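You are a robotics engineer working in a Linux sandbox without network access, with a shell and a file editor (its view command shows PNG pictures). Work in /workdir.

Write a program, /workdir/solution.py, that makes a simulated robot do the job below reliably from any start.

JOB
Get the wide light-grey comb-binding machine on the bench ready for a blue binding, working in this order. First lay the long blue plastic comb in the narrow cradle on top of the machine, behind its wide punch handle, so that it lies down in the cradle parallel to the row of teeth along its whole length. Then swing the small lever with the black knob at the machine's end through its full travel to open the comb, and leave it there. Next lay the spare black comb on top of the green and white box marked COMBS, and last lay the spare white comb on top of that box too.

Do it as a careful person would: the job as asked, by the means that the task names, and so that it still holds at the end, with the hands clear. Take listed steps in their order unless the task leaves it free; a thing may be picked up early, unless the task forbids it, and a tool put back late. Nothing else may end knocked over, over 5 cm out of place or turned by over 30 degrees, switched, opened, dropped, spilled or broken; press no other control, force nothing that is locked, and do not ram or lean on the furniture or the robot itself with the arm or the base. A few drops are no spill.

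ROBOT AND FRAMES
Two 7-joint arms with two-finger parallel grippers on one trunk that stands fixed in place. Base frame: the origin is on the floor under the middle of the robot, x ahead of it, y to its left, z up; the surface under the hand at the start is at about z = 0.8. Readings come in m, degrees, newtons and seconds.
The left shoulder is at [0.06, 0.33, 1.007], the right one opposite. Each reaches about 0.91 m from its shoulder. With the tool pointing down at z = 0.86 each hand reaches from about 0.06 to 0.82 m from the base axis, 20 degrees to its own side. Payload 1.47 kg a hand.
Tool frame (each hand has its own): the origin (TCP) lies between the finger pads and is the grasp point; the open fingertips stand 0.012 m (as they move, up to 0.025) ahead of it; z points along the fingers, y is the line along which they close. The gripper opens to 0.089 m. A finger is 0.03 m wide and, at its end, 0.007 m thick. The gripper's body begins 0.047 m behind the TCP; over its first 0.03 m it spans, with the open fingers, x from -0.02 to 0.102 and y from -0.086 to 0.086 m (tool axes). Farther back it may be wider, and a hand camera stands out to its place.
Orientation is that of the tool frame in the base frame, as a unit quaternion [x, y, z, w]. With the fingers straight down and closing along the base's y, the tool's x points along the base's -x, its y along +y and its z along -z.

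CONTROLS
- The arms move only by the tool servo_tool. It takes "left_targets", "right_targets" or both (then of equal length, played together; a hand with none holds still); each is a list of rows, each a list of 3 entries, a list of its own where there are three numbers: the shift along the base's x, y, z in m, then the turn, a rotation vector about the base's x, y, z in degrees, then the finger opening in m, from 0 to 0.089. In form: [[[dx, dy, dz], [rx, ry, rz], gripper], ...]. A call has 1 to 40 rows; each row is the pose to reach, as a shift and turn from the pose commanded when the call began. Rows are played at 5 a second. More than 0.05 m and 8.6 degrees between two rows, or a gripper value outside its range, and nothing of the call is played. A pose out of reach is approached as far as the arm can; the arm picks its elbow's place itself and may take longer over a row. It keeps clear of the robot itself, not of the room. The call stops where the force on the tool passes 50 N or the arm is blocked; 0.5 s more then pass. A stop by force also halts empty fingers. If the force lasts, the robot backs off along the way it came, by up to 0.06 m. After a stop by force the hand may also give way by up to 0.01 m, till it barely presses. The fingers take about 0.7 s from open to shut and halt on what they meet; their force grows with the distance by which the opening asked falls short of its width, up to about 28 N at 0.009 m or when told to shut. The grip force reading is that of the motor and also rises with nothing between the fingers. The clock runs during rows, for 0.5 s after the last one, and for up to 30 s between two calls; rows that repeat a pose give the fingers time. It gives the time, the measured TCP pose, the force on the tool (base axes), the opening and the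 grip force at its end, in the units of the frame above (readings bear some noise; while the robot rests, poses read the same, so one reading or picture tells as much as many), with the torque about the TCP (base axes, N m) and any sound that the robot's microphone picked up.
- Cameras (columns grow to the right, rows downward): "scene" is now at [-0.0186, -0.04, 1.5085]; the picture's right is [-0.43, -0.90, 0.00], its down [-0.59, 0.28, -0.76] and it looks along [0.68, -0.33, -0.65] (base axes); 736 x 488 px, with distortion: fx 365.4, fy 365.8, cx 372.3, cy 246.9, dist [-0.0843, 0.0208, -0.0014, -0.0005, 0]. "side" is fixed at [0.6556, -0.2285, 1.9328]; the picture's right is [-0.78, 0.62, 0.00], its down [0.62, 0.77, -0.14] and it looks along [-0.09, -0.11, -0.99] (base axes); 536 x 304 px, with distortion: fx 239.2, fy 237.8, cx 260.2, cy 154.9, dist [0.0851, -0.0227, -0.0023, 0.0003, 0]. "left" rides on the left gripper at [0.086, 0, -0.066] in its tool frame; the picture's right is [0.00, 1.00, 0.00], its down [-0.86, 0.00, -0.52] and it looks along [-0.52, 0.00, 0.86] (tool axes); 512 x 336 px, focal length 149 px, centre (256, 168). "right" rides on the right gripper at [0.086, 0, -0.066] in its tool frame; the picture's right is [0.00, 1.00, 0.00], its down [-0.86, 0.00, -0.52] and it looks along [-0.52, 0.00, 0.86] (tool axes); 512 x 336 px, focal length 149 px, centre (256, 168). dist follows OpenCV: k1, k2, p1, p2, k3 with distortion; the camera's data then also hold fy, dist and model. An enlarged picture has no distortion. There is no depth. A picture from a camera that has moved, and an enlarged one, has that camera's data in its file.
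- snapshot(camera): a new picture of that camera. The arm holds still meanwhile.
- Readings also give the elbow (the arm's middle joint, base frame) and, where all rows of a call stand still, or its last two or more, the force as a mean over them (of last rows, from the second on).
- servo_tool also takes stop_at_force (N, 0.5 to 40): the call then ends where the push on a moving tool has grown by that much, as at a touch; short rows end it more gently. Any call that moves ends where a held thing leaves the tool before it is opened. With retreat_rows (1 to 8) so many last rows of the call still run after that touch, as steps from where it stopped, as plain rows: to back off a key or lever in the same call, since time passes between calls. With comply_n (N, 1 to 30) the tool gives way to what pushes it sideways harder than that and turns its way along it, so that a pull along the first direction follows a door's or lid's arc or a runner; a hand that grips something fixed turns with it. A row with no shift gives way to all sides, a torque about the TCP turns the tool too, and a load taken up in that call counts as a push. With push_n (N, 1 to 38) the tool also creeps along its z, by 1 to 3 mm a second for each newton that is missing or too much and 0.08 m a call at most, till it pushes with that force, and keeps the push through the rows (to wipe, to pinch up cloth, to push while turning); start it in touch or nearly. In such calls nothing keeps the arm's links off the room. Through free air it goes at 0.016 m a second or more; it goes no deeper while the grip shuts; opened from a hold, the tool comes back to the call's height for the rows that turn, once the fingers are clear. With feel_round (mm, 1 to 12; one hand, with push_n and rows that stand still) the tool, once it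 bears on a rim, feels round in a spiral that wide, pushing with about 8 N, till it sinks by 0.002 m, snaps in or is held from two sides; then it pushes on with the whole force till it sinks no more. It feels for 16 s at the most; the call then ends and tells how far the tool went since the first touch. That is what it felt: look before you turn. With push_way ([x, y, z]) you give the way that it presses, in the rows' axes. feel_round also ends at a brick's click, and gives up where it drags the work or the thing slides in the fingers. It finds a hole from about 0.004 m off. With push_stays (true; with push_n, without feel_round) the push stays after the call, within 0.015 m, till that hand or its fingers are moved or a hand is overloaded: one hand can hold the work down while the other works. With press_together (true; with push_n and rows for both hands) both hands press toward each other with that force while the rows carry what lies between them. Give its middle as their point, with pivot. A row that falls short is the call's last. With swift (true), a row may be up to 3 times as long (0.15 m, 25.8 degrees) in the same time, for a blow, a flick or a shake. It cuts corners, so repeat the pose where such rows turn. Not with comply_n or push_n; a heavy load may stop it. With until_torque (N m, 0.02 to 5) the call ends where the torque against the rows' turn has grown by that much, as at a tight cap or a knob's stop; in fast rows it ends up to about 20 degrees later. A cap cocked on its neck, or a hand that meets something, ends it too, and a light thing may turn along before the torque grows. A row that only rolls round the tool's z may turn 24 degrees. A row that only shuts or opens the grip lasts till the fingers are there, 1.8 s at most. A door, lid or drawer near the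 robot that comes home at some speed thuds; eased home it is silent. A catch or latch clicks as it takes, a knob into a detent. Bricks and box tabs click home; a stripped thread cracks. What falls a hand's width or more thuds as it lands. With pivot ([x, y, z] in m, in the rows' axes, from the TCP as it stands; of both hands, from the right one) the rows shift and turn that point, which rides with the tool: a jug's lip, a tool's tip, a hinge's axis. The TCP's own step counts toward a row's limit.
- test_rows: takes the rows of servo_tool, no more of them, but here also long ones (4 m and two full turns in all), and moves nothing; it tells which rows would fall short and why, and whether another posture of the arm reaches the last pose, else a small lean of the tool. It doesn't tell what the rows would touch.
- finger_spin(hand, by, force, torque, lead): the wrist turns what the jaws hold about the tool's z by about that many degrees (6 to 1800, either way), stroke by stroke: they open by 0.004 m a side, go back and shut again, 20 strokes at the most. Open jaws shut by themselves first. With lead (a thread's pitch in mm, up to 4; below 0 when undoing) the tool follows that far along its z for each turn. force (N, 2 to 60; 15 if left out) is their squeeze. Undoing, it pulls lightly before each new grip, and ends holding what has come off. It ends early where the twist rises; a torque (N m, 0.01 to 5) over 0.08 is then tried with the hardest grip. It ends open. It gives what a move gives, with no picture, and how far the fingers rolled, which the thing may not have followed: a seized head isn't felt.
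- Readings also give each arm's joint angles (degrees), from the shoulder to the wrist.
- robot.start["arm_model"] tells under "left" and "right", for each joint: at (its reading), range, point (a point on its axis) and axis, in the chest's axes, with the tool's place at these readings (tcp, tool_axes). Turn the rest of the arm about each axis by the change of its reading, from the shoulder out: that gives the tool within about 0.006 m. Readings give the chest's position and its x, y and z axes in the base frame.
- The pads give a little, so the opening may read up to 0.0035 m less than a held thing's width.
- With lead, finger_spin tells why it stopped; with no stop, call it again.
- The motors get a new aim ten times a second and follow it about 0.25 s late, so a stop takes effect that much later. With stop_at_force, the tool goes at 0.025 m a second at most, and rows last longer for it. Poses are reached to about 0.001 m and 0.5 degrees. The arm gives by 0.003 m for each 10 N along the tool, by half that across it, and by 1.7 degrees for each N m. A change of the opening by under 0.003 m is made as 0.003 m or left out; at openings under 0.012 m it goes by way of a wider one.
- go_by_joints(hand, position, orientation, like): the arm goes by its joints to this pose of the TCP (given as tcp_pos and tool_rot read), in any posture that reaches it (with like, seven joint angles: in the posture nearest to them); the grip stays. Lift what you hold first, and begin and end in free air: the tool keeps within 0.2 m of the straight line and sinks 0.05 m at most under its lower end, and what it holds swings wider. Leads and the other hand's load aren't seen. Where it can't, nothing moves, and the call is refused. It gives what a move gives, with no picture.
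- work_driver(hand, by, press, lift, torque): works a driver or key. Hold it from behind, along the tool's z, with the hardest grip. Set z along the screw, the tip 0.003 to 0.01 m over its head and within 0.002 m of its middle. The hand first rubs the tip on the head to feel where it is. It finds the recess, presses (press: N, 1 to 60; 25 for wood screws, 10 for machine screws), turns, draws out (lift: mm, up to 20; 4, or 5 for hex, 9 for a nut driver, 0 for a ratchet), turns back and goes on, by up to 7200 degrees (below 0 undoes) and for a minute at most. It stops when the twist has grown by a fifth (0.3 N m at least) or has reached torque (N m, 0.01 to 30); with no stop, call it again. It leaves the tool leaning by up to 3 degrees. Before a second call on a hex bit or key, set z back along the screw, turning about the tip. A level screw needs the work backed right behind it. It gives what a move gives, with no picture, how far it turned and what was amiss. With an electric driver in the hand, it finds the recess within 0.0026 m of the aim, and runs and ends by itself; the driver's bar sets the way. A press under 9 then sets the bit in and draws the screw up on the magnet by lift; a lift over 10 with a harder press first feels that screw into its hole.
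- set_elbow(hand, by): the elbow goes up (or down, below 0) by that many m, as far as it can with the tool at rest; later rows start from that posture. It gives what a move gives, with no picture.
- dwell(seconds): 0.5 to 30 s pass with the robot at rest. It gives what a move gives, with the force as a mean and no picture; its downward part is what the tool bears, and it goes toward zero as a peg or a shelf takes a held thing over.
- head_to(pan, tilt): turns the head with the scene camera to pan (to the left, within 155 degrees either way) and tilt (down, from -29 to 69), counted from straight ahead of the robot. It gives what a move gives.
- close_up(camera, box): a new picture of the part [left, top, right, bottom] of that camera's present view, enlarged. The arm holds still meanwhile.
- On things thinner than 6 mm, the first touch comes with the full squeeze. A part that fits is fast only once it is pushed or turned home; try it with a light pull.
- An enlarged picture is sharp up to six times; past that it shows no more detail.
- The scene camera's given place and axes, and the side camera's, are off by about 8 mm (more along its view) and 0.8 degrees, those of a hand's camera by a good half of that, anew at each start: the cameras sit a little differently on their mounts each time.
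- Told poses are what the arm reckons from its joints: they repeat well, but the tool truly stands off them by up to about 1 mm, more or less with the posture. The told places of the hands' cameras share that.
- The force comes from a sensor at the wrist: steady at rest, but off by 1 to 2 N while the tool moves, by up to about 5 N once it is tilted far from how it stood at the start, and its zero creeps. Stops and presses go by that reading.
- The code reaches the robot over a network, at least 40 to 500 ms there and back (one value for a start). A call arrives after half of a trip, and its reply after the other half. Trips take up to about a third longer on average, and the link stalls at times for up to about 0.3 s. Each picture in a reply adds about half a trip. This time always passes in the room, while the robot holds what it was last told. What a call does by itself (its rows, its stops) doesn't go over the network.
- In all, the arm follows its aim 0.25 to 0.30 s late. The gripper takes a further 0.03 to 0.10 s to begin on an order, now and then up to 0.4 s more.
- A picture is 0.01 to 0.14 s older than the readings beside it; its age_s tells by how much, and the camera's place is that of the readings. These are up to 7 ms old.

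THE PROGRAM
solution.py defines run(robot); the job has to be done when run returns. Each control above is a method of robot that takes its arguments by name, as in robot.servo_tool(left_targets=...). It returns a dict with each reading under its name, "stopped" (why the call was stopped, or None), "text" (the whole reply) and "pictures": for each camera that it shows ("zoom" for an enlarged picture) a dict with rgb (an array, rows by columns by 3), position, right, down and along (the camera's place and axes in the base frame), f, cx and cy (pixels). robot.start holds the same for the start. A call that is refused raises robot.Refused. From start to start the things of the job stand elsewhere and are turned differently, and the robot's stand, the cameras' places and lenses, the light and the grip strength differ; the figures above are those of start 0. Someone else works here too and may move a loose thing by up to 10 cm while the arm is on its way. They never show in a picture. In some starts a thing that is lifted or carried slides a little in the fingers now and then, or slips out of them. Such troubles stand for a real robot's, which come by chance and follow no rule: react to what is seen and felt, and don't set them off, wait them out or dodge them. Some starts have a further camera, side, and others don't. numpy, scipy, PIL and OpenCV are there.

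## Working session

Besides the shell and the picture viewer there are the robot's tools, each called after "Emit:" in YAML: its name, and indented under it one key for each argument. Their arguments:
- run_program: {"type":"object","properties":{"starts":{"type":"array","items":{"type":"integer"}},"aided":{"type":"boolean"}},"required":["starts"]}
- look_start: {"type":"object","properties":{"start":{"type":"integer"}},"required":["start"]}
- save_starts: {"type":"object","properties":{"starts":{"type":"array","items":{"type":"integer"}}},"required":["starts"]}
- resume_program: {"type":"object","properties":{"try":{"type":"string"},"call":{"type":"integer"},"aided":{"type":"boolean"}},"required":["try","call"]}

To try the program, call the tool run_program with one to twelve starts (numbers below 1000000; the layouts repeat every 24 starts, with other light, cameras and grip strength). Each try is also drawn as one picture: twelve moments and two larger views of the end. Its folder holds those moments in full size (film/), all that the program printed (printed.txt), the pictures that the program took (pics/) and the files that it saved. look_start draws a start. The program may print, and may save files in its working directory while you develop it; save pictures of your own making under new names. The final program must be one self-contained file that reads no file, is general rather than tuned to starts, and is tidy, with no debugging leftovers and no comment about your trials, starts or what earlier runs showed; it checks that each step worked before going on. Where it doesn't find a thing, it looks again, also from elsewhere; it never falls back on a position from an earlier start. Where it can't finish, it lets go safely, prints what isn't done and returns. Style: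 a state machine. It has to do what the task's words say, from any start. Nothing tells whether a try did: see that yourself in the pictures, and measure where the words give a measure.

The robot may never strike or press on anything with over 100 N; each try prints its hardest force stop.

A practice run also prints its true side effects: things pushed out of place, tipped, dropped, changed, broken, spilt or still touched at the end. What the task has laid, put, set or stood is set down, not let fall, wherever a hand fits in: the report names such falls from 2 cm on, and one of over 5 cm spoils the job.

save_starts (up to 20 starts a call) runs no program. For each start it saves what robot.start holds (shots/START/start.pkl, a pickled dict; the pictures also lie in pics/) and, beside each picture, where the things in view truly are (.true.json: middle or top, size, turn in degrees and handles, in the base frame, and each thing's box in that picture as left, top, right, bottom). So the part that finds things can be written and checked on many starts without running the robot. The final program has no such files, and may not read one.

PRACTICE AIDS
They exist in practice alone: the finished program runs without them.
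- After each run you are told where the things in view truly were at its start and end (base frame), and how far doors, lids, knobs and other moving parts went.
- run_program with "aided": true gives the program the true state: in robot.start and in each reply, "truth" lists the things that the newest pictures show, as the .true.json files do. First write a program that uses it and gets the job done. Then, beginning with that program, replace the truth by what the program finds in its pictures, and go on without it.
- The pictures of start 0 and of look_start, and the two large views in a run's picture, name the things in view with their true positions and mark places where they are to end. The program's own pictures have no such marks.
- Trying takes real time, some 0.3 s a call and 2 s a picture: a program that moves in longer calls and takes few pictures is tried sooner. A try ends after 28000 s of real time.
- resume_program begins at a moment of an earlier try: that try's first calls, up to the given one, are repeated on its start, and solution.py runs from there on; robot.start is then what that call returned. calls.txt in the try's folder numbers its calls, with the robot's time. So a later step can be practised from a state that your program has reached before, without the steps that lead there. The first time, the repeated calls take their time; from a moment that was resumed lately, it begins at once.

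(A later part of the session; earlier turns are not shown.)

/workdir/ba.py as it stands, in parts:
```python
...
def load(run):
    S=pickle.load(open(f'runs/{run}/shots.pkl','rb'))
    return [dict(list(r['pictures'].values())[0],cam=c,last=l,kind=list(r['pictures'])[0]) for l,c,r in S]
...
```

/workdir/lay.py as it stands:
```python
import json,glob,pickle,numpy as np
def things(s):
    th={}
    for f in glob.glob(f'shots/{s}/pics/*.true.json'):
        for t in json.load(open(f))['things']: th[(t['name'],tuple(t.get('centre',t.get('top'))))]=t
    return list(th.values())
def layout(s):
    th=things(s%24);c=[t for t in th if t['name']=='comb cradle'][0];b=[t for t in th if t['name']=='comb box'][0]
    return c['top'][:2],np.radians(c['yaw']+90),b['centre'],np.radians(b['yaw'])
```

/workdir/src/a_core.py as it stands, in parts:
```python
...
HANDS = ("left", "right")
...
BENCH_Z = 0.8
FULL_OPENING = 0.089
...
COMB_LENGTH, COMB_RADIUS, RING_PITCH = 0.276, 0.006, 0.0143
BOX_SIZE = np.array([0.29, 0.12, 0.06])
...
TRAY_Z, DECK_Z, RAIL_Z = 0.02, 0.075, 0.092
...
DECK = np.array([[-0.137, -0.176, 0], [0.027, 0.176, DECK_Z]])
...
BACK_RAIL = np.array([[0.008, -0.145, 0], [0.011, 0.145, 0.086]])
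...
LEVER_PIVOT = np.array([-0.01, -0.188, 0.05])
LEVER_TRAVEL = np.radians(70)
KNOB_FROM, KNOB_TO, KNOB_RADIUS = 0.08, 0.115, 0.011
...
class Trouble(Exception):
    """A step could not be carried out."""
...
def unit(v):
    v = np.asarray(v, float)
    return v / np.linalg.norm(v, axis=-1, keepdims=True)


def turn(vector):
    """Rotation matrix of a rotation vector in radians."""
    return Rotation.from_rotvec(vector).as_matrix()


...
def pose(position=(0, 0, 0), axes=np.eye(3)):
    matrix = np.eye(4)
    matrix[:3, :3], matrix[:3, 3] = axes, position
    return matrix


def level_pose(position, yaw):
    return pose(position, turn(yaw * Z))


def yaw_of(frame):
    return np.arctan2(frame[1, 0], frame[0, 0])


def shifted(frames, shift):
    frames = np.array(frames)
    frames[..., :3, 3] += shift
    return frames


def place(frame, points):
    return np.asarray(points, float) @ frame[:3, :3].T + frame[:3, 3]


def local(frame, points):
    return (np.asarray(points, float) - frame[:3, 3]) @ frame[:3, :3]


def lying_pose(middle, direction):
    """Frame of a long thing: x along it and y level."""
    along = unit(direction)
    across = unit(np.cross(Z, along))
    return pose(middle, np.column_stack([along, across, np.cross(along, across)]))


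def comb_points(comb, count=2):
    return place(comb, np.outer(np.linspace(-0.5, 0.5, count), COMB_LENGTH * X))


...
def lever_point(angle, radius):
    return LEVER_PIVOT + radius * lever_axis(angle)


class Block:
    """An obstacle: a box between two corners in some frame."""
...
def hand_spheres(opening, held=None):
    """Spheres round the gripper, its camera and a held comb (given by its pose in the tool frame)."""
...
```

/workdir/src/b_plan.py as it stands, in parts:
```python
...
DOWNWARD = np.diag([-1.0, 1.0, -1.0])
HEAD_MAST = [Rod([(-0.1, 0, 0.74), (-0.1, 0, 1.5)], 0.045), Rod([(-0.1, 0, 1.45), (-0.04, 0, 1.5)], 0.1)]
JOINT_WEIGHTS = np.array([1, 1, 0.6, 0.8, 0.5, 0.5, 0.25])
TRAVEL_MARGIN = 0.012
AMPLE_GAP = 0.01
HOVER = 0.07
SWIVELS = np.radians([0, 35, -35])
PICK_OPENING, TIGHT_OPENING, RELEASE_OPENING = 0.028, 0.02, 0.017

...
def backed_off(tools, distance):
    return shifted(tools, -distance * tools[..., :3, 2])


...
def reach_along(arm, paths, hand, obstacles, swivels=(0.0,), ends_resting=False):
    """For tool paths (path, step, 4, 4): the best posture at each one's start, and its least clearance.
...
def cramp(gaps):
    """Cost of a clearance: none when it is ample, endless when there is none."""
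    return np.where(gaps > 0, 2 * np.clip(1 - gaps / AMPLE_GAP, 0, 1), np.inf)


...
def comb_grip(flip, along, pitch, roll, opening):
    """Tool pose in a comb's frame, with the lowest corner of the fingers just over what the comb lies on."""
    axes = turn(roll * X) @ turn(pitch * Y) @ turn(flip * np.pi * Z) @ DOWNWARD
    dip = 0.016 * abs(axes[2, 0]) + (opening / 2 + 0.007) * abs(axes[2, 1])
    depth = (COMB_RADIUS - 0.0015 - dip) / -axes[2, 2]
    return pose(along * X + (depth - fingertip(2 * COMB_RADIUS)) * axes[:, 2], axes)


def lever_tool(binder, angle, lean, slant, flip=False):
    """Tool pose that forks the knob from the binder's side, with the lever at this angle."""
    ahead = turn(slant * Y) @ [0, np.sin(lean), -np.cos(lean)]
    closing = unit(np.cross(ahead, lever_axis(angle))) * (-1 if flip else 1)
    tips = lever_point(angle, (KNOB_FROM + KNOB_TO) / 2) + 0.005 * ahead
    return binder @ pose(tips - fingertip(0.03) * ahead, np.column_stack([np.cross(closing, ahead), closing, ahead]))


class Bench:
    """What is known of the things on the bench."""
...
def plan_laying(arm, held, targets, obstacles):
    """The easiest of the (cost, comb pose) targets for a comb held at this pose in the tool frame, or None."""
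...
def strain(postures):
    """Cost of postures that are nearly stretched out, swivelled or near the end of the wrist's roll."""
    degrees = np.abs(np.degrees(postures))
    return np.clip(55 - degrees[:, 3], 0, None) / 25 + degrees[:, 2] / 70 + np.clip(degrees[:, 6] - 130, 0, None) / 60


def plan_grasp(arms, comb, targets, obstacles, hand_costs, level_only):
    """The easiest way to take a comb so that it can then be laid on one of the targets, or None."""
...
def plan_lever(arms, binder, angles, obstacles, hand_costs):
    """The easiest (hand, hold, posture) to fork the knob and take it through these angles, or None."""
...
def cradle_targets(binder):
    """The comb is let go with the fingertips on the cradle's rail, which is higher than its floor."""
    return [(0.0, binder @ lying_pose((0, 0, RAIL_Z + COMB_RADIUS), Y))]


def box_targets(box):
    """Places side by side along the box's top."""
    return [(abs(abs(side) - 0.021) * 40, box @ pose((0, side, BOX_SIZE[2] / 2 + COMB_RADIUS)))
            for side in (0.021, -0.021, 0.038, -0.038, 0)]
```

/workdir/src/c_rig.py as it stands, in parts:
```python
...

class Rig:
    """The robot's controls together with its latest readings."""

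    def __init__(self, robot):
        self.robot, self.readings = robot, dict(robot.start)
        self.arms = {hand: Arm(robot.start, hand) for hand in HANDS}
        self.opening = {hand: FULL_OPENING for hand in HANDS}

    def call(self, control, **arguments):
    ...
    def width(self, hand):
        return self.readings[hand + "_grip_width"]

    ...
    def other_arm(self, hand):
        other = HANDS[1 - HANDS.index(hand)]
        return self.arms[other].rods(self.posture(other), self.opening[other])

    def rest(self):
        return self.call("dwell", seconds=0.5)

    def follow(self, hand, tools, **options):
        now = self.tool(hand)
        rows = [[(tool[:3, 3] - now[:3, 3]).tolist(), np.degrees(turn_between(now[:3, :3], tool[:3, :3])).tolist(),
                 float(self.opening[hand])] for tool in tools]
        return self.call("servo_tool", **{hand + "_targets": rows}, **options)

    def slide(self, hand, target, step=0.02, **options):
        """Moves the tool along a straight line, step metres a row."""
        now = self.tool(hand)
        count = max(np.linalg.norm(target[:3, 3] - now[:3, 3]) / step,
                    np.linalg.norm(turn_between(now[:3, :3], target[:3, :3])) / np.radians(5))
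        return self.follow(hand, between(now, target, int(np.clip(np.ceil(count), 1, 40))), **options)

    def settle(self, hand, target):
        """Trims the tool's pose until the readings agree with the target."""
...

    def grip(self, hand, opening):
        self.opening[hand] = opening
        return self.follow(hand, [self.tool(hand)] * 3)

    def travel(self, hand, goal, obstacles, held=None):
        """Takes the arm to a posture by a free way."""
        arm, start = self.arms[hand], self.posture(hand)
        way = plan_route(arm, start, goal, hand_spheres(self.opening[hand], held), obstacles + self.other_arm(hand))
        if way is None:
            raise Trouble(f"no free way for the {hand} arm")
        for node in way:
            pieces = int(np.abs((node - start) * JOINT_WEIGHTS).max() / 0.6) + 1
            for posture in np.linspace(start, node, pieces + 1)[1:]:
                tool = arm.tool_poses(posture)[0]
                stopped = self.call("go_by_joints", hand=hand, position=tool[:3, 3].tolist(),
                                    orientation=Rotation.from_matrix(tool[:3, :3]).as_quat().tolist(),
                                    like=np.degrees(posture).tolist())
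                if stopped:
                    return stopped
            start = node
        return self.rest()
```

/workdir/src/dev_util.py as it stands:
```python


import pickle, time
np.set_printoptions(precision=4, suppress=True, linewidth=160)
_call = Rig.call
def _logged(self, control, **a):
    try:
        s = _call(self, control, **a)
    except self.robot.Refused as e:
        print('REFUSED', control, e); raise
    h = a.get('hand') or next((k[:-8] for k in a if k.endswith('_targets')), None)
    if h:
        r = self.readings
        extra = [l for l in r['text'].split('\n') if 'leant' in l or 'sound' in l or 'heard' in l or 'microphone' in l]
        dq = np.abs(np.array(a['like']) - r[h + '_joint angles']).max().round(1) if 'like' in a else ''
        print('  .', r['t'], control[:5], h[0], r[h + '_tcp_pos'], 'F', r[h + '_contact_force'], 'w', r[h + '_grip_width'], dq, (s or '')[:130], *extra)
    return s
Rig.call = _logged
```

View /workdir/v/a.png

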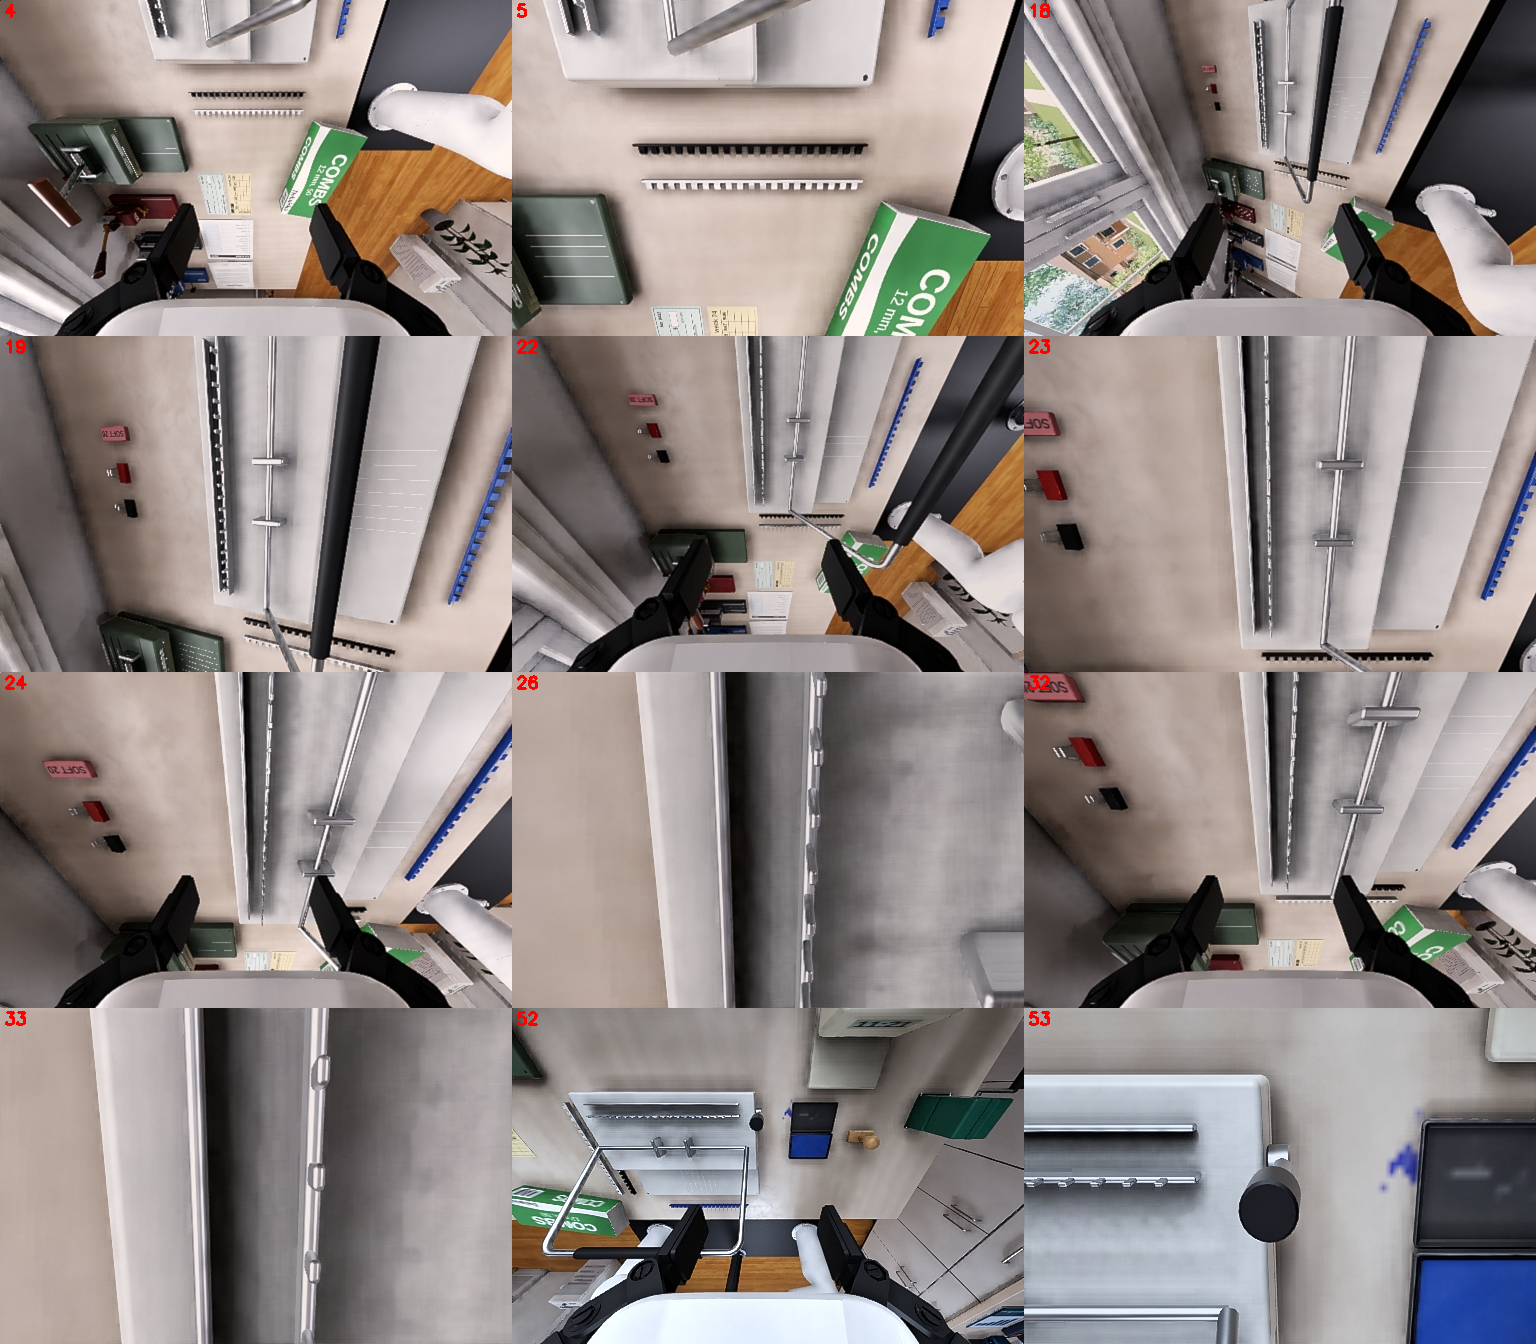

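```bash
cd /workdir && python3 - <<'E'
import pickle,numpy as np,json
st=pickle.load(open('shots/15/start.pkl','rb'))
print([k for k in st]); print(st['arm_model']['left']['range'],st['arm_model']['right']['range'])
print({k:(v if k!='rgb' else v.shape) for k,v in st['pictures']['scene'].items()})
from lay import *
for s in range(24):
    st=pickle.load(open(f'shots/{s}/start.pkl','rb'));c,a,bc,ba=layout(s)
    print(s,c,round(np.degrees(a)),bc[:2],round(np.degrees(ba)),st['head pan, tilt'],np.round(st['left_tcp_pos'],2),np.round(st['right_tcp_pos'],2),np.round(st['chest position'],3))
E
sed -n 1,30p runs/008_start1/printed.txt | cut -c1-200
```

```text
['stopped', 'text', 't', 'left_tcp_pos', 'left_tool_rot', 'left_contact_force', 'left_torque', 'left_grip_width', 'left_grip_force', 'left_joint angles', 'left_elbow', 'right_tcp_pos', 'right_tool_rot', 'right_contact_force', 'right_torque', 'right_grip_width', 'right_grip_force', 'right_joint angles', 'right_elbow', 'chest position', 'chest axes', 'head pan, tilt', 'pictures', 'arm_model']
[[-175.0, 175.0], [-116.0, 118.0], [-175.0, 175.0], [-3.0, 181.0], [-175.0, 175.0], [-95.0, 178.0], [-175.0, 175.0]] [[-175.0, 175.0], [-116.0, 118.0], [-175.0, 175.0], [-3.0, 181.0], [-175.0, 175.0], [-95.0, 178.0], [-175.0, 175.0]]
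{'position': array([-0.0471, -0.0768,  1.5125]), 'right': array([-0.8133, -0.5819,  0.    ]), 'down': array([-0.3598,  0.5028, -0.786 ]), 'along': array([ 0.4573, -0.6392, -0.6183]), 'f': 384.3, 'cx': 372.3, 'cy': 246.9, 'fy': 384.6, 'dist': array([-0.0843,  0.0208, -0.0014, -0.0005,  0.    ]), 'model': 'radial', 'age_s': 0.024, 'rgb': (488, 736, 3)}
0 [0.601, -0.601] -45 [0.731, -0.077] -144 [-25.6, 40.7] [ 0.32 -0.05  1.17] [ 0.28 -0.44  1.19] [-0.    -0.     1.007]
1 [0.6, -0.05] 0 [0.32, 0.451] -49 [17.2, 49.4] [0.37 0.13 1.16] [ 0.35 -0.17  1.14] [ 0.    -0.     1.007]
2 [0.6, 0.05] 0 [0.276, 0.505] 77 [26.9, 56.3] [0.33 0.22 1.19] [ 0.38 -0.11  1.17] [-0.    -0.     1.007]
3 [0.65, 0.2] 0 [0.361, 0.645] -136 [24.3, 52.2] [0.39 0.47 1.23] [ 0.32 -0.01  1.22] [0.    0.    1.007]
4 [0.55, 0.05] 0 [0.289, 0.535] 117 [21.1, 56.0] [0.34 0.2  1.15] [ 0.49 -0.08  1.14] [-0.    -0.     1.007]
5 [0.55, -0.05] 0 [0.26, 0.438] -59 [25.0, 66.5] [0.37 0.12 1.2 ] [ 0.37 -0.13  1.18] [-0.     0.     1.007]
6 [0.6, -0.05] 0 [0.308, 0.449] 91 [17.5, 58.9] [0.37 0.13 1.16] [ 0.36 -0.16  1.15] [ 0.    -0.     1.007]
7 [0.65, 0.4] 0 [0.465, 0.793] 3 [39.2, 46.6] [0.33 0.48 1.22] [0.32 0.02 1.17] [ 0.    -0.     1.007]
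8 [0.65, 0.3] 0 [0.414, 0.82] 97 [34.1, 50.7] [0.4  0.5  1.18] [0.39 0.02 1.13] [0.    0.    1.007]
9 [0.65, 0.2] 0 [0.496, 0.563] 1 [21.8, 59.3] [0.4  0.43 1.2 ] [0.32 0.01 1.18] [-0.     0.     1.007]
10 [0.55, 0.0] 0 [0.347, 0.447] 91 [23.1, 63.9] [0.33 0.21 1.22] [ 0.37 -0.13  1.15] [-0.    -0.     1.007]
11 [0.65, 0.4] 0 [0.354, 0.861] -81 [45.6, 57.4] [0.4  0.53 1.16] [0.32 0.03 1.22] [ 0.    -0.     1.007]
12 [0.65, -0.1] 0 [0.392, 0.39] 75 [10.0, 56.8] [0.36 0.14 1.14] [ 0.34 -0.19  1.22] [ 0.    -0.     1.007]
13 [0.601, -0.601] -45 [0.756, -0.068] -114 [-27.4, 43.2] [ 0.32 -0.02  1.17] [ 0.34 -0.41  1.23] [-0.     0.     1.007]
14 [0.65, 0.4] 0 [0.379, 0.938] 62 [30.7, 54.7] [0.32 0.38 1.22] [0.32 0.02 1.22] [0.    0.    1.007]
15 [0.3, -0.85] 270 [0.672, -0.691] 90 [-54.4, 38.2] [ 0.39 -0.06  1.11] [ 0.07 -0.73  1.16] [-0.     0.     1.007]
16 [0.55, 0.05] 0 [0.294, 0.592] -98 [31.1, 53.0] [0.39 0.25 1.17] [ 0.32 -0.04  1.17] [-0.     0.     1.007]
17 [0.6, 0.05] 0 [0.442, 0.414] 2 [11.7, 56.6] [0.4  0.24 1.16] [ 0.38 -0.07  1.18] [-0.     0.     1.007]
18 [0.25, -0.9] 270 [0.713, -0.629] -153 [-59.3, 43.5] [ 0.32 -0.04  1.14] [ 0.33 -0.37  1.21] [0.    0.    1.007]
19 [0.6, -0.05] 0 [0.33, 0.507] -94 [18.4, 58.0] [0.4  0.23 1.16] [ 0.35 -0.18  1.17] [-0.    -0.     1.007]
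20 [0.6, 0.05] 0 [0.366, 0.535] -100 [22.7, 53.4] [0.33 0.22 1.17] [ 0.38 -0.09  1.17] [ 0.    -0.     1.007]
21 [0.6, 0.05] 0 [0.326, 0.532] -127 [28.8, 51.8] [0.33 0.21 1.17] [ 0.39 -0.07  1.16] [ 0.    -0.     1.007]
22 [0.6, -0.05] 0 [0.448, 0.339] -174 [20.6, 53.8] [0.36 0.14 1.19] [ 0.36 -0.16  1.14] [ 0.    -0.     1.007]
23 [0.65, 0.3] 0 [0.344, 0.774] -97 [42.8, 58.9] [0.36 0.51 1.2 ] [0.32 0.   1.21] [ 0.    -0.     1.007]
  . 1.8 go_by l [0.4133, 0.275, 1.1763] F [0.4, 0.6, 0.1] w 0.0887 0.9 
  . 3.3 go_by l [0.3979, 0.417, 1.1929] F [-0.3, 0.0, -0.4] w 0.0887 0.2 
  . 4.8 go_by l [0.3318, 0.5373, 1.2062] F [-0.2, -0.2, 0.2] w 0.0887 0.5 
  . 6.4 go_by l [0.228, 0.621, 1.2164] F [-0.1, -0.3, 0.0] w 0.0887 2.1 
  . 9.1 servo r [0.3511, -0.1728, 1.1362] F [0.3, -0.5, 0.1] w 0.0276  
gap [0.0585] [[ 52. -15.   0. 147.   0.  48. -38.]]
  . 12.1 go_by r [0.28, -0.0504, 0.8861] F [0.1, -0.1, -0.1] w 0.0276 1.5 
  . 14.0 servo r [0.2799, -0.0493, 0.8861] F [0.1, 0.1, -0.4] w 0.0276  
  . 16.0 servo r [0.2803, -0.0504, 0.8864] F [0.5, -0.3, -0.2] w 0.0276  
  . 17.9 servo r [0.2804, -0.0504, 0.8864] F [0.2, -0.7, -0.1] w 0.0276  
  . 20.3 servo r [0.2793, -0.0498, 0.8329] F [0.2, -0.6, -0.6] w 0.0276  
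  . 24.1 servo r [0.2796, -0.0496, 0.8252] F [0.1, 0.0, 0.2] w 0.0276  stopped in row 10 (right hand): the force on the tool changed by as much as was asked; the commanded pose now lies on the row's l
t: 25.2
left_tcp_pos: [0.2282, 0.6209, 1.2167]
left_tool_rot: [0.866, 0.5, -0.002, -0.001]
left_contact_force: [-0.2, -0.1, -0.3]
left_mean force: [-0.18, -0.17, -0.22]
left_torque: [0.02, -0.02, -0.01]
left_grip_width: 0.0887
left_grip_force: 0.1
left_joint angles: [-61.9, -19.9, 1.5, 94.9, 0.3, 105.1, -0.5]
left_elbow: [0.038, 0.2851, 1.3002]
right_tcp_pos: [0.2796, -0.0496, 0.8252]
right_tool_rot: [0.707, 0.707, -0.001, -0.001]
right_contact_force: [0.1, -0.1, 0.1]
right_mean force: [0.08, -0.07, 0.16]
right_torque: [0.01, 0.01, -0.01]
right_grip_width: 0.0276
right_grip_force: 0.0
right_joint angles: [53.0, -6.9, -1.1, 151.0, -0.2, 35.9, -38.0]
```

```bash
cd /workdir && python3 - <<'E'
import re
p=open('src/b_plan.py').read()
p+='''

def plan_vantage(arm, now, point, height, hand, obstacles, yaw):
    """(cost, posture) from which the hand's camera looks down at a point, with the tool's x near the given yaw."""
    outward = unit((point - arm.shoulder) * [1, 1, 0])
    options = []
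    for swing, up, back in itertools.product(np.radians(range(0, 360, 45)), (0, 0.05, 0.1, 0.16), (0, 0.08, 0.16, 0.24)):
        tilt = turn(np.arctan2(back, height + up) * np.cross(outward, Z))
        tool = pose(point + (height + up) * Z - back * outward, tilt @ turn((yaw + swing) * Z) @ DOWNWARD)
        options.append((6 * up + 10 * back + abs(np.sin(swing)), tool))
    postures, gaps = reach_along(arm, np.array([[tool] for _, tool in options]), hand, obstacles, SWIVELS)
    costs = np.array([cost for cost, _ in options]) + cramp(gaps - TRAVEL_MARGIN) + strain(postures)
    costs += np.linalg.norm((postures - now) * JOINT_WEIGHTS, axis=1) / 4
    return costs.min(), postures[costs.argmin()]


def parked_posture(arm, bearing):
    """The arm drawn in high, pointing off to its own side of the given bearing."""
    outward = np.sign(arm.shoulder[1])
    swing = np.clip(np.angle(np.exp(1j * bearing)) + outward * np.radians(75), -np.radians(150), np.radians(150))
    if outward * swing < 0:
        swing = 0
    return np.array([arm.sense * swing, *np.radians([-20, 0, 95, 0, 105, 0])])
'''
p=p.replace("""    depth = (COMB_RADIUS - 0.0015 - dip) / -axes[2, 2]""","""    depth = (COMB_RADIUS - GRIP_HEIGHT - dip) / -axes[2, 2]""")
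p=p.replace("HOVER = 0.07\n","HOVER = 0.07\nGRIP_HEIGHT = 0.0025\n")
open('src/b_plan.py','w').write(p)
E
cat > src/d_see.py <<'E'


# ---------------------------------------------------------------- seeing

class Eyes:
    def __init__(self, rig, bench):
        self.rig, self.bench = rig, bench
E
cat > src/dev_truth.py <<'E'


import pickle
from scipy.optimize import linear_sum_assignment
class Eyes:
    def __init__(self, rig, bench):
        self.rig, self.bench, self.robot = rig, bench, rig.robot
        self.true = {}; self.log = []; self.job = None
        self.absorb(self.robot.start['truth'])
    def absorb(self, truth):
        T = self.true; seen = set(); combs = []
        for t in truth:
            if t['name'] == 'comb cradle': new = {'binder': level_pose([*t['top'][:2], 0.8], np.radians(t['yaw'] + 90))}
            elif t['name'] == 'comb box': new = {'box': level_pose(t['centre'], np.radians(t['yaw']))}
            elif t['name'] == 'comb opening lever': new = {'lever': np.radians(t['now'])}
            else: new = {}
            T.update(new); seen |= set(new)
            if t['name'] == 'binding comb' and not any(c['centre'] == t['centre'] for c in combs): combs.append(t)
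        if 'blue' not in T:
            B = T['binder']
            T.update(blue=B @ lying_pose([-0.32, 0, 0.006], Y), black=B @ lying_pose([-0.13, 0.24, 0.006], X), white=B @ lying_pose([-0.13, 0.28, 0.006], X))
        cols = ['blue', 'black', 'white']; j = self.job
        pred = [(self.rig.tool(j.hand) @ j.held)[:3, 3] if j and j.held is not None and j.step == c else T[c][:3, 3] for c in cols]
        if combs:
            C = np.array([[np.linalg.norm(p - t['centre']) ** 0.5 for t in combs] for p in pred])
            for i, k in zip(*linear_sum_assignment(C)):
                t = combs[k]; y = np.radians(t['yaw']); old = T[cols[i]]
                T[cols[i]] = lying_pose(t['centre'], [np.cos(y), np.sin(y), 0]); T[cols[i] + '_raw'] = t; seen.add(cols[i])
                if np.linalg.norm(pred[i] - t['centre']) > 0.002 or t['tilt']: print('   T', cols[i], 'off', np.round((t['centre'] - pred[i]) * 1000), t['centre'], t['yaw'], t['tilt'], t['foot_top_z'])
        return seen
    def look(self, hand, points, tag=''):
        r = self.robot.snapshot(camera=hand); p = r['pictures'][hand]
        d = np.asarray(points) - p['position']; z = np.maximum(d @ p['along'], 0.02)
        uv = np.clip(np.c_[256 + 149 * d @ p['right'] / z, 168 + 149 * d @ p['down'] / z], 0, [512, 336])
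        lo, hi = uv.min(0), uv.max(0); half = np.array([256, 168]) * np.clip(((hi - lo + 24) / [512, 336]).max(), 0.25, 1)
        mid = np.clip((lo + hi) / 2, half, [512, 336] - half)
        pics = [p]; seen = self.absorb(r['truth'])
        if half[0] < 230: pics.append(self.robot.close_up(camera=hand, box=[int(v) for v in np.r_[mid - half, mid + half].round()])['pictures']['zoom'])
        j = self.job
        self.log.append(dict(hand=hand, tag=tag, step=j.step, held=j.held, pics=pics, true=dict(self.true), seen=seen, opening=dict(self.rig.opening),
                             readings={k: v for k, v in self.rig.readings.items() if k not in ('pictures', 'truth', 'text')}))
        print(' look', tag, hand, 'zoom', round(256 / half[0], 1), sorted(seen))
        return seen
    def save(self):
        pickle.dump(dict(log=self.log, start=self.robot.start), open('looks.pkl', 'wb'))
    def rough_binder(self): return self.true['binder']
    def binder(self, view): return self.true['binder']
    def lever(self, view): return self.true['lever'] if 'lever' in view else None
    def box(self, view): return self.true['box'] if 'box' in view else None
    def comb(self, view, colour): return self.true[colour] if colour in view else None
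    def held(self, view, colour, hand, held):
        if colour not in view: return held
        tool = self.rig.tool(hand)
        return np.linalg.inv(tool) @ facing(self.true[colour], tool @ held)

def run(robot):
    job = Job(robot); job.eyes.job = job
    try:
        job.work()
    finally:
        job.eyes.save()
E
cat > src/e_job.py <<'E'


# ---------------------------------------------------------------- the job

STEPS = {"blue": "laying the blue comb in the cradle", "lever": "swinging the lever through its travel",
         "black": "laying the black comb on the box", "white": "laying the white comb on the box"}
MOST_TRIES = 12
# Spots round the binder, in its frame, over which the hands look for loose things.
LOOKOUTS = [(-0.2, 0.4), (-0.25, 0), (-0.2, -0.35), (-0.2, 0.65), (0.05, 0.3), (0.1, 0)]


def facing(frame, like):
    """The frame of a thing with two like ends, turned end for end where that is nearer to another frame."""
    return frame if frame[:3, 0] @ like[:3, 0] >= 0 else frame @ level_pose((0, 0, 0), np.pi)


def apart(first, second):
    """How far the ends of a long thing lie from each other in two poses."""
    return np.linalg.norm(comb_points(facing(first, second)) - comb_points(second), axis=1).max()


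def in_cradle(comb, binder):
    ends = local(binder, comb_points(comb))
    return bool(np.all(np.abs(ends - [0, 0, DECK_Z + COMB_RADIUS]) < [0.005, BACK_RAIL[1, 1] + 0.006, 0.005]))


def on_box(comb, box):
    ends = local(box, comb_points(comb)) - (BOX_SIZE[2] / 2 + COMB_RADIUS) * Z
    return bool(np.all(np.abs(ends) < [BOX_SIZE[0] / 2 + 0.012, BOX_SIZE[1] / 2 - COMB_RADIUS, 0.008]))


def round_about(point, radius):
    return point + radius * np.array([X, Y, -X, -Y])


class Job:
    """The state machine. Each state is a method that returns the next state."""

    def __init__(self, robot):
        self.rig, self.bench = Rig(robot), Bench()
        self.eyes = Eyes(self.rig, self.bench)
        self.done, self.tries = set(), collections.Counter()
        self.step = self.hand = self.grasp = self.held = self.laying = None

    def work(self):
        state = self.survey
        while state is not None:
            print('STATE', state.__name__, self.step, self.rig.readings['t'])
            self.tries[self.step, state.__name__] += 1
            if self.tries[self.step, state.__name__] > MOST_TRIES:
                break
            try:
                state = state()
            except (Trouble, self.rig.robot.Refused) as trouble:
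                print(f"{state.__name__}: {trouble}")
                state = self.recover
        print('done', self.done)

    # -- helpers

    def use(self, hand):
        """Makes this the working hand and parks the other out of its way."""
        if hand != self.hand:
            self.park(other_hand(hand))
            self.hand = hand

    def park(self, hand):
        posture = parked_posture(self.rig.arms[hand], yaw_of(self.bench.binder))
        self.rig.travel(hand, posture, self.bench.obstacles() + [LOOSE_THINGS])

    def hand_costs(self):
        return {hand: 0.0 if hand == self.hand else 0.3 for hand in HANDS}

    def obstacles(self):
        return self.bench.obstacles([self.step] if self.held is not None else [])

    def go(self, posture):
        self.rig.travel(self.hand, posture, self.obstacles() + [LOOSE_THINGS], self.held)

    def look_down(self, points, height, yaw, tag=''):
        """Takes a hand high over some points and returns its view of them."""
        rig, choices = self.rig, []
        for hand in HANDS if self.held is None else [self.hand]:
            spheres = hand_spheres(FULL_OPENING if self.held is None else 2 * COMB_RADIUS, self.held)
            cost, posture = plan_vantage(rig.arms[hand], rig.posture(hand), np.mean(points, 0), height, spheres,
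                                         self.obstacles(), yaw)
            choices.append((cost + self.hand_costs()[hand], hand, posture))
        cost, hand, posture = min(choices, key=lambda choice: choice[0])
        if not np.isfinite(cost):
            raise Trouble("there is no place to look from")
        self.use(hand)
        self.go(posture)
        if self.held is None:
            rig.grip(hand, FULL_OPENING)
        return self.eyes.look(hand, points, tag)

    def targets(self):
        return cradle_targets(self.bench.binder) if self.step == "blue" else box_targets(self.bench.box)

    def is_placed(self, colour):
        comb = self.bench.combs[colour]
        return in_cradle(comb, self.bench.binder) if colour == "blue" else on_box(comb, self.bench.box)

    def check_hold(self):
        if not 0.006 < self.rig.width(self.hand) < 0.02:
            raise Trouble(f"the {self.step} comb is not in the fingers")

    # -- states

    def survey(self):
        bench = self.bench
        bench.binder = self.eyes.rough_binder()
        view = self.look_down(place(bench.binder, list(itertools.product(*DECK.T * [[1.5], [1.2], [1]]))), 0.33, yaw_of(bench.binder), 'binder')
        bench.binder = self.eyes.binder(view)
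        return self.find_things

    def find_things(self):
        bench = self.bench
        for spot in LOOKOUTS:
            view = self.look_down(round_about(place(bench.binder, (*spot, 0)), 0.3), 0.33, yaw_of(bench.binder), 'wide')
            if bench.box is None:
                bench.box = self.eyes.box(view)
            for colour in ("blue", "black", "white"):
                found = self.eyes.comb(view, colour)
                if found is not None:
                    bench.combs[colour] = found
            if bench.box is not None and len(bench.combs) == 3:
                return self.choose
        raise Trouble("not all things were found")

    def choose(self):
        self.step = next((step for step in STEPS if step not in self.done), None)
        if self.step is None:
            return self.finish
        return self.swing_lever if self.step == "lever" else self.approach

    def approach(self):
        bench, comb = self.bench, self.bench.combs[self.step]
        self.grasp = plan_grasp(self.rig.arms, comb, self.targets(), bench.obstacles([self.step]), self.hand_costs(),
                                level_only=self.step == "blue")
        if self.grasp is None:
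            raise Trouble(f"the {self.step} comb cannot be reached")
        print(' grasp', self.grasp.hand, self.grasp.cost, self.grasp.grip[:3, 3], self.grasp.grip[:3, 2])
        self.use(self.grasp.hand)
        self.rig.grip(self.hand, self.grasp.opening)
        self.go(self.grasp.posture)
        view = self.eyes.look(self.hand, np.vstack([round_about(end, 0.03) for end in comb_points(comb)]), 'hover')
        seen = self.eyes.comb(view, self.step)
        if seen is None:
            return self.inspect
        bench.combs[self.step] = facing(seen, comb)
        return self.take if apart(seen, comb) < 0.008 else self.approach

    def take(self):
        rig, hand, comb = self.rig, self.hand, self.bench.combs[self.step]
        tool = comb @ self.grasp.grip
        rig.settle(hand, backed_off(tool, 0.03))
        short = rig.feel(hand, tool, tool[:3, 2])
        print(' short', short)
        if short is None or short > 0.002:
            raise Trouble("the fingers did not come down beside the comb")
        tool = backed_off(rig.tool(hand), GRIP_HEIGHT)
        rig.slide(hand, tool)
        rig.grip(hand, 0)
        self.check_hold()
        self.held = np.linalg.inv(self.grasp.grip)
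        rig.slide(hand, shifted(tool, HOVER * Z))
        self.check_hold()
        self.eyes.look(hand, comb_points(rig.tool(hand) @ self.held), 'lifted')
        return self.carry

    def carry(self):
        rig, bench, hand = self.rig, self.bench, self.hand
        self.laying = plan_laying(rig.arms[hand], self.held, self.targets(), self.obstacles())
        if self.laying is None:
            raise Trouble("no way to lay the comb")
        self.go(self.laying.posture)
        self.check_hold()
        view = self.eyes.look(hand, np.vstack([round_about(end, 0.08) for end in comb_points(self.laying.target)]), 'target')
        before = self.laying.tool
        self.held = self.eyes.held(view, self.step, hand, self.held)
        if self.step == "blue":
            bench.binder = self.eyes.binder(view)
        else:
            box = self.eyes.box(view)
            if box is None:
                box = self.eyes.box(self.look_down(round_about(bench.box[:3, 3], 0.3), 0.3, yaw_of(bench.box), 'boxagain'))
            bench.box = facing(box, bench.box)
        ends = [facing(target, self.laying.target) for _, target in self.targets()]
        target = min(ends, key=lambda end: apart(end, self.laying.target))
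        self.laying = self.laying._replace(target=target, tool=target @ np.linalg.inv(self.held))
        return self.lay if apart(self.laying.tool, before) < 0.015 else self.carry

    def lay(self):
        rig, hand, tool = self.rig, self.hand, self.laying.tool
        rig.settle(hand, shifted(tool, 0.02 * Z))
        self.check_hold()
        self.eyes.look(hand, np.vstack([round_about(end, 0.08) for end in comb_points(self.laying.target)]), 'low')
        short = rig.feel(hand, tool, -Z, beyond=0.012)
        print(' short', short)
        self.check_hold()
        if short is None or short > 0.004:
            raise Trouble("the comb did not come down where it should")
        rig.grip(hand, RELEASE_OPENING)
        self.bench.combs[self.step], self.held = rig.tool(hand) @ self.held, None
        rig.slide(hand, shifted(rig.tool(hand), HOVER * Z))
        return self.inspect

    def inspect(self):
        bench, comb = self.bench, self.bench.combs[self.step]
        view = self.look_down(np.vstack([round_about(end, 0.08) for end in comb_points(comb)]), 0.2, yaw_of(comb), 'inspect')
        seen = self.eyes.comb(view, self.step)
        if seen is None:
            del bench.combs[self.step]
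            return self.find_things
        bench.combs[self.step] = seen
        if self.is_placed(self.step):
            self.done.add(self.step)
        return self.choose

    def swing_lever(self):
        rig, bench = self.rig, self.bench
        angles = np.linspace(bench.lever, LEVER_TRAVEL, 5)
        plan = plan_lever(rig.arms, bench.binder, angles, bench.obstacles(["lever"]), self.hand_costs())
        if plan is None:
            raise Trouble("the lever cannot be reached")
        hand, hold, posture = plan
        self.use(hand)
        rig.grip(hand, 0.04)
        self.go(posture)
        knob = place(bench.binder, lever_point(bench.lever, KNOB_TO))
        self.eyes.look(hand, round_about(knob, 0.08), 'knob')
        rig.slide(hand, lever_tool(bench.binder, bench.lever, *hold), step=0.01, stop_at_force=8)
        rig.grip(hand, 0.028)
        arc = np.linspace(bench.lever, LEVER_TRAVEL + np.radians(12), 40)
        rig.follow(hand, [lever_tool(bench.binder, angle, *hold) for angle in arc], stop_at_force=12)
        rig.grip(hand, 0.036)
        rig.slide(hand, backed_off(rig.tool(hand), HOVER), step=0.01)
        view = self.eyes.look(hand, place(bench.binder, [lever_point(angle, 0.14) for angle in angles] + [LEVER_PIVOT]), 'lever')
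        bench.lever = self.eyes.lever(view)
        if bench.lever > LEVER_TRAVEL - np.radians(3):
            self.done.add("lever")
        return self.choose

    def recover(self):
        rig, hand = self.rig, self.hand
        rig.rest()
        holding = self.held is not None and 0.006 < rig.width(hand) < 0.02
        if not holding:
            if self.held is not None:
                self.bench.combs[self.step], self.held = rig.tool(hand) @ self.held, None
                self.eyes.look(hand, round_about(rig.tool(hand)[:3, 3] * [1, 1, 0] + 0.8 * Z, 0.3), 'slipped')
            rig.grip(hand, max(rig.opening[hand], RELEASE_OPENING))
        if rig.tool(hand)[2, 3] < 0.96:
            rig.slide(hand, backed_off(rig.tool(hand), 0.04), stop_at_force=10)
        return self.carry if holding else self.choose if self.step in (None, "lever") else self.inspect

    def finish(self):
        bench = self.bench
        self.look_down(place(bench.binder, list(itertools.product(*DECK.T * [[1.5], [1.2], [1]]))), 0.33, yaw_of(bench.binder), 'binder')
        self.park(self.hand)
E
python3 - <<'E'
p=open('/workdir/src/c_rig.py').read()
p=p.replace('''class Rig:''','''def other_hand(hand):
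    return HANDS[1 - HANDS.index(hand)]


class Rig:''')
p=p.replace("other = HANDS[1 - HANDS.index(hand)]\n        return","other = other_hand(hand)\n        return")
p=p.replace('''    def grip(self''','''    def feel(self, hand, target, way, beyond=0.008):
        """Creeps along a way through the target until the tool touches; returns how far short that was, or None."""
        stopped = self.slide(hand, shifted(target, -0.006 * way), step=0.005, stop_at_force=5)
        stopped = stopped or self.slide(hand, shifted(target, beyond * way), step=0.001, stop_at_force=2.5)
        self.rest()
        return (target[:3, 3] - self.tool(hand)[:3, 3]) @ way if stopped else None

    def grip(self''')
p=p.replace('''                if stopped:
                    return stopped
            start = node
        return self.rest()''','''                if stopped:
                    raise Trouble(f"the {hand} arm was stopped on its way: {stopped}")
            start = node
        self.rest()''')
open('/workdir/src/c_rig.py','w').write(p)
p=open('/workdir/src/b_plan.py').read()
p=p.replace("JOINT_WEIGHTS =","LOOSE_THINGS = Block(pose(), [(-3, -3, 0), (3, 3, BENCH_Z + BOX_SIZE[2])])\nJOINT_WEIGHTS =")
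open('/workdir/src/b_plan.py','w').write(p)
E
cd /workdir && cat src/a_core.py src/b_plan.py src/c_rig.py src/dev_util.py src/e_job.py src/dev_truth.py > solution.py && python3 -c "import solution"
cat > mk_aided.sh <<'E'
cat src/a_core.py src/b_plan.py src/c_rig.py src/dev_util.py src/e_job.py src/dev_truth.py > solution.py && python3 -c "import solution"
E
```

```text
(no output)
```

Emit:
run_program:
  starts: [9]
  aided: true

```text
start 9: the program ran to its end; ended at 147 s after 120 calls; force stops 0; side effects: none; picture: runs/009_start9/film.png
truly, at the start (base frame, m): binding comb middle [0.33, 0.2, 0.806], turned 90.0 degrees; comb cradle top [0.65, 0.2, 0.875], turned -90.0 degrees; comb opening lever middle [0.64, 0.012, 0.928], turned to 0.0 degrees (shut 0.0, open 70.0); binding comb middle [0.52, 0.44, 0.806], turned 0.0 degrees; comb box middle [0.496, 0.563, 0.83], turned 1.0 degrees; binding comb middle [0.52, 0.48, 0.806], turned 0.0 degrees; comb binder lever middle [0.491, 0.2, 1.011], turned to -0.0 degrees (shut 0.0, open 55.0)
truly, at the end (base frame, m): binding comb middle [0.373, 0.258, 0.806], turned 88.0 degrees; comb cradle top [0.65, 0.2, 0.875], turned -90.0 degrees; comb opening lever middle [0.64, 0.012, 0.928], turned to 0.0 degrees (shut 0.0, open 70.0); binding comb middle [0.52, 0.44, 0.806], turned 0.0 degrees; comb box middle [0.496, 0.563, 0.83], turned 1.0 degrees; binding comb middle [0.52, 0.48, 0.806], turned 0.0 degrees; comb binder lever middle [0.491, 0.2, 1.011], turned to -0.0 degrees (shut 0.0, open 55.0); comb binder middle [0.535, 0.2, 0.846], turned -90.0 degrees
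truly, parts that move: comb opening lever turns from 0 (shut) to 70 (open) degrees: 0 at the start, 0 to 0 on the way, 0 at the end; comb binder lever turns from 0 (shut) to 55 (open) degrees: -0 at the start, -0 to -0 on the way, -0 at the end; sharpener crank turns from 0 (shut) to 360 (open) degrees: 0 at the start, 0 to 0 on the way, 0 at the end; check writer lever turns from 0 (shut) to 55 (open) degrees: -0 at the start, -0 to -0 on the way, -0 at the end
, 1.1064] F [0.5, -0.2, -0.3] w 0.0888 0.5 
  . 106.4 servo l [0.3729, 0.2577, 1.1064] F [0.3, -0.1, -0.4] w 0.0888  
 look inspect left zoom 1.6 ['binder', 'black', 'blue', 'box', 'lever', 'white']
STATE choose blue 106.4
STATE approach blue 106.4
approach: the blue comb cannot be reached
STATE recover blue 106.4
  . 110.5 servo l [0.3729, 0.2577, 1.1064] F [0.4, -0.2, -0.2] w 0.0888  
STATE inspect blue 110.5
  . 111.9 go_by l [0.3729, 0.2577, 1.1064] F [0.4, -0.1, -0.3] w 0.0888 0.5 
  . 114.3 servo l [0.3729, 0.2577, 1.1064] F [0.4, -0.2, -0.3] w 0.0888  
 look inspect left zoom 1.6 ['binder', 'black', 'blue', 'box', 'lever', 'white']
STATE choose blue 114.3
STATE approach blue 114.3
approach: the blue comb cannot be reached
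STATE recover blue 114.3
  . 118.4 servo l [0.3729, 0.2577, 1.1064] F [0.4, -0.2, -0.3] w 0.0888  
STATE inspect blue 118.4
  . 119.8 go_by l [0.3729, 0.2577, 1.1064] F [0.4, -0.1, -0.2] w 0.0888 0.5 
  . 122.2 servo l [0.3729, 0.2577, 1.1064] F [0.3, -0.2, -0.3] w 0.0888  
 look inspect left zoom 1.6 ['binder', 'black', 'blue', 'box', 'lever', 'white']
STATE choose blue 122.2
STATE approach blue 122.2
approach: the blue comb cannot be reached
STATE recover blue 122.2
  . 126.3 servo l [0.3729, 0.2577, 1.1064] F [0.3, -0.2, -0.2] w 0.0888  
STATE inspect blue 126.3
  . 127.6 go_by l [0.3729, 0.2577, 1.1064] F [0.4, -0.1, -0.3] w 0.0888 0.5 
  . 130.2 servo l [0.3729, 0.2577, 1.1064] F [0.5, -0.2, -0.3] w 0.0888  
 look inspect left zoom 1.6 ['binder', 'black', 'blue', 'box', 'lever', 'white']
STATE choose blue 130.2
STATE approach blue 130.2
approach: the blue comb cannot be reached
STATE recover blue 130.2
  . 134.2 servo l [0.3729, 0.2577, 1.1064] F [0.4, -0.2, -0.2] w 0.0888  
STATE inspect blue 134.2
  . 135.7 go_by l [0.3729, 0.2577, 1.1064] F [0.4, -0.2, -0.3] w 0.0888 0.5 
  . 138.1 servo l [0.3729, 0.2577, 1.1064] F [0.4, -0.2, -0.4] w 0.0888  
 look inspect left zoom 1.6 ['binder', 'black', 'blue', 'box', 'lever', 'white']
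STATE choose blue 138.1
STATE approach blue 138.1
approach: the blue comb cannot be reached
STATE recover blue 138.1
  . 142.1 servo l [0.3729, 0.2577, 1.1064] F [0.4, -0.2, -0.2] w 0.0888  
STATE inspect blue 142.1
  . 143.6 go_by l [0.3729, 0.2577, 1.1064] F [0.4, -0.2, -0.3] w 0.0888 0.5 
  . 146.0 servo l [0.3729, 0.2577, 1.1064] F [0.4, -0.2, -0.3] w 0.0888  
 look inspect left zoom 1.6 ['binder', 'black', 'blue', 'box', 'lever', 'white']
STATE choose blue 146.0
STATE approach blue 146.0
done set()
```

```bash
cd /workdir && head -60 runs/009_start9/printed.txt | cut -c1-150
```

```text
STATE survey None 0.0
  . 3.0 go_by r [0.4382, -0.1876, 1.1941] F [-0.1, 0.3, 0.3] w 0.0888 0.2 
  . 4.5 go_by r [0.4336, -0.4039, 1.2033] F [0.7, -0.2, 0.1] w 0.0888 0.3 
  . 6.7 go_by r [0.3224, -0.5749, 1.2108] F [-0.1, 0.1, 0.1] w 0.0888 1.5 
  . 8.2 go_by r [0.1465, -0.654, 1.2168] F [-0.4, 0.3, 0.1] w 0.0888 0.5 
  . 11.8 go_by l [0.4977, 0.3527, 1.2034] F [0.2, 0.1, -0.2] w 0.0888 6.6 
  . 14.0 go_by l [0.568, 0.1997, 1.1678] F [0.2, -0.1, 0.2] w 0.0888 0.4 
  . 16.4 servo l [0.568, 0.2001, 1.1678] F [0.3, 0.1, 0.2] w 0.0888  
 look binder left zoom 2.1 ['binder', 'black', 'blue', 'box', 'lever', 'white']
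STATE find_things None 16.4
  . 19.0 go_by l [0.553, 0.4192, 1.1514] F [0.4, -0.6, -0.3] w 0.0888 1.1 
  . 20.5 go_by l [0.4493, 0.5999, 1.1301] F [0.3, -0.1, -0.1] w 0.0888 12.2 
  . 23.0 servo l [0.4498, 0.5998, 1.1304] F [0.4, -0.2, 0.1] w 0.0888  
 look wide left zoom 1.5 ['binder', 'black', 'blue', 'box', 'lever', 'white']
STATE choose None 23.0
STATE approach blue 23.0
 grasp left 0.0 [0.     0.     0.0214] [ 0.  0. -1.]
  . 25.7 servo l [0.4498, 0.5998, 1.1304] F [0.5, -0.2, 0.1] w 0.0276  
  . 29.8 go_by l [0.4446, 0.3619, 1.1165] F [0.0, -0.3, 0.0] w 0.0276 0.3 
  . 31.2 go_by l [0.3297, 0.2008, 1.0772] F [0.2, -0.1, 0.3] w 0.0276 0.3 
  . 33.4 go_by l [0.33, 0.1995, 0.8975] F [0.2, -0.4, 0.3] w 0.0276 0.4 
 look hover left zoom 1.3 ['binder', 'black', 'blue', 'box', 'lever', 'white']
STATE take blue 34.5
  . 36.2 servo l [0.3299, 0.2002, 0.8577] F [0.2, -0.3, 0.1] w 0.0276  
  . 38.2 servo l [0.33, 0.2004, 0.8567] F [0.4, 0.1, 0.2] w 0.0276  
  . 40.2 servo l [0.3301, 0.2002, 0.858] F [0.3, -0.2, -0.1] w 0.0276  
  . 43.1 servo l [0.3299, 0.2, 0.8334] F [0.3, -0.2, -0.2] w 0.0276  
  . 45.8 servo l [0.3302, 0.1996, 0.8248] F [0.2, -0.3, 0.3] w 0.0276  stopped in row 10 (left hand): the force on the tool changed by as much as was 
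 short -0.0026181208709840087
  . 47.8 servo l [0.33, 0.1995, 0.8272] F [0.0, -0.1, 0.0] w 0.0276  
  . 49.5 servo l [0.33, 0.1996, 0.8271] F [0.1, -0.1, 0.1] w 0.0  
take: the blue comb is not in the fingers
STATE recover blue 49.5
  . 52.1 servo l [0.33, 0.1996, 0.8271] F [0.0, -0.2, 0.0] w 0.0168  
  . 54.3 servo l [0.3305, 0.1998, 0.8676] F [0.5, -0.3, 0.0] w 0.0168  
STATE inspect blue 54.3
  . 56.2 go_by l [0.33, 0.2005, 1.0069] F [0.1, -0.3, 0.1] w 0.0168 0.4 
  . 59.3 servo l [0.3302, 0.2005, 1.0065] F [0.3, -0.2, 0.0] w 0.0888  
   T blue off [43. 58.  0.] [0.373, 0.258, 0.806] 88.0 0 [0.8, 0.812]
 look inspect left zoom 1.4 ['binder', 'black', 'blue', 'box', 'lever', 'white']
STATE choose blue 59.3
STATE approach blue 59.3
approach: the blue comb cannot be reached
STATE recover blue 59.3
  . 63.2 servo l [0.3301, 0.2005, 1.0065] F [0.4, -0.1, 0.0] w 0.0888  
STATE inspect blue 63.2
  . 64.9 go_by l [0.373, 0.2581, 1.1062] F [0.1, -0.2, -0.5] w 0.0888 0.5 
  . 67.3 servo l [0.3729, 0.2577, 1.1064] F [0.5, -0.1, -0.3] w 0.0888  
 look inspect left zoom 1.6 ['binder', 'black', 'blue', 'box', 'lever', 'white']
STATE choose blue 67.3
STATE approach blue 67.3
approach: the blue comb cannot be reached
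STATE recover blue 67.3
  . 71.4 servo l [0.3729, 0.2577, 1.1064] F [0.5, -0.1, -0.3] w 0.0888  
STATE inspect blue 71.4
  . 72.8 go_by l [0.3729, 0.2577, 1.1064] F [0.5, -0.2, -0.2] w 0.0888 0.5 
  . 75.3 servo l [0.3729, 0.2577, 1.1064] F [0.4, -0.1, -0.3] w 0.0888  
 look inspect left zoom 1.6 ['binder', 'black', 'blue', 'box', 'lever', 'white']
STATE choose blue 75.3
STATE approach blue 75.3
```

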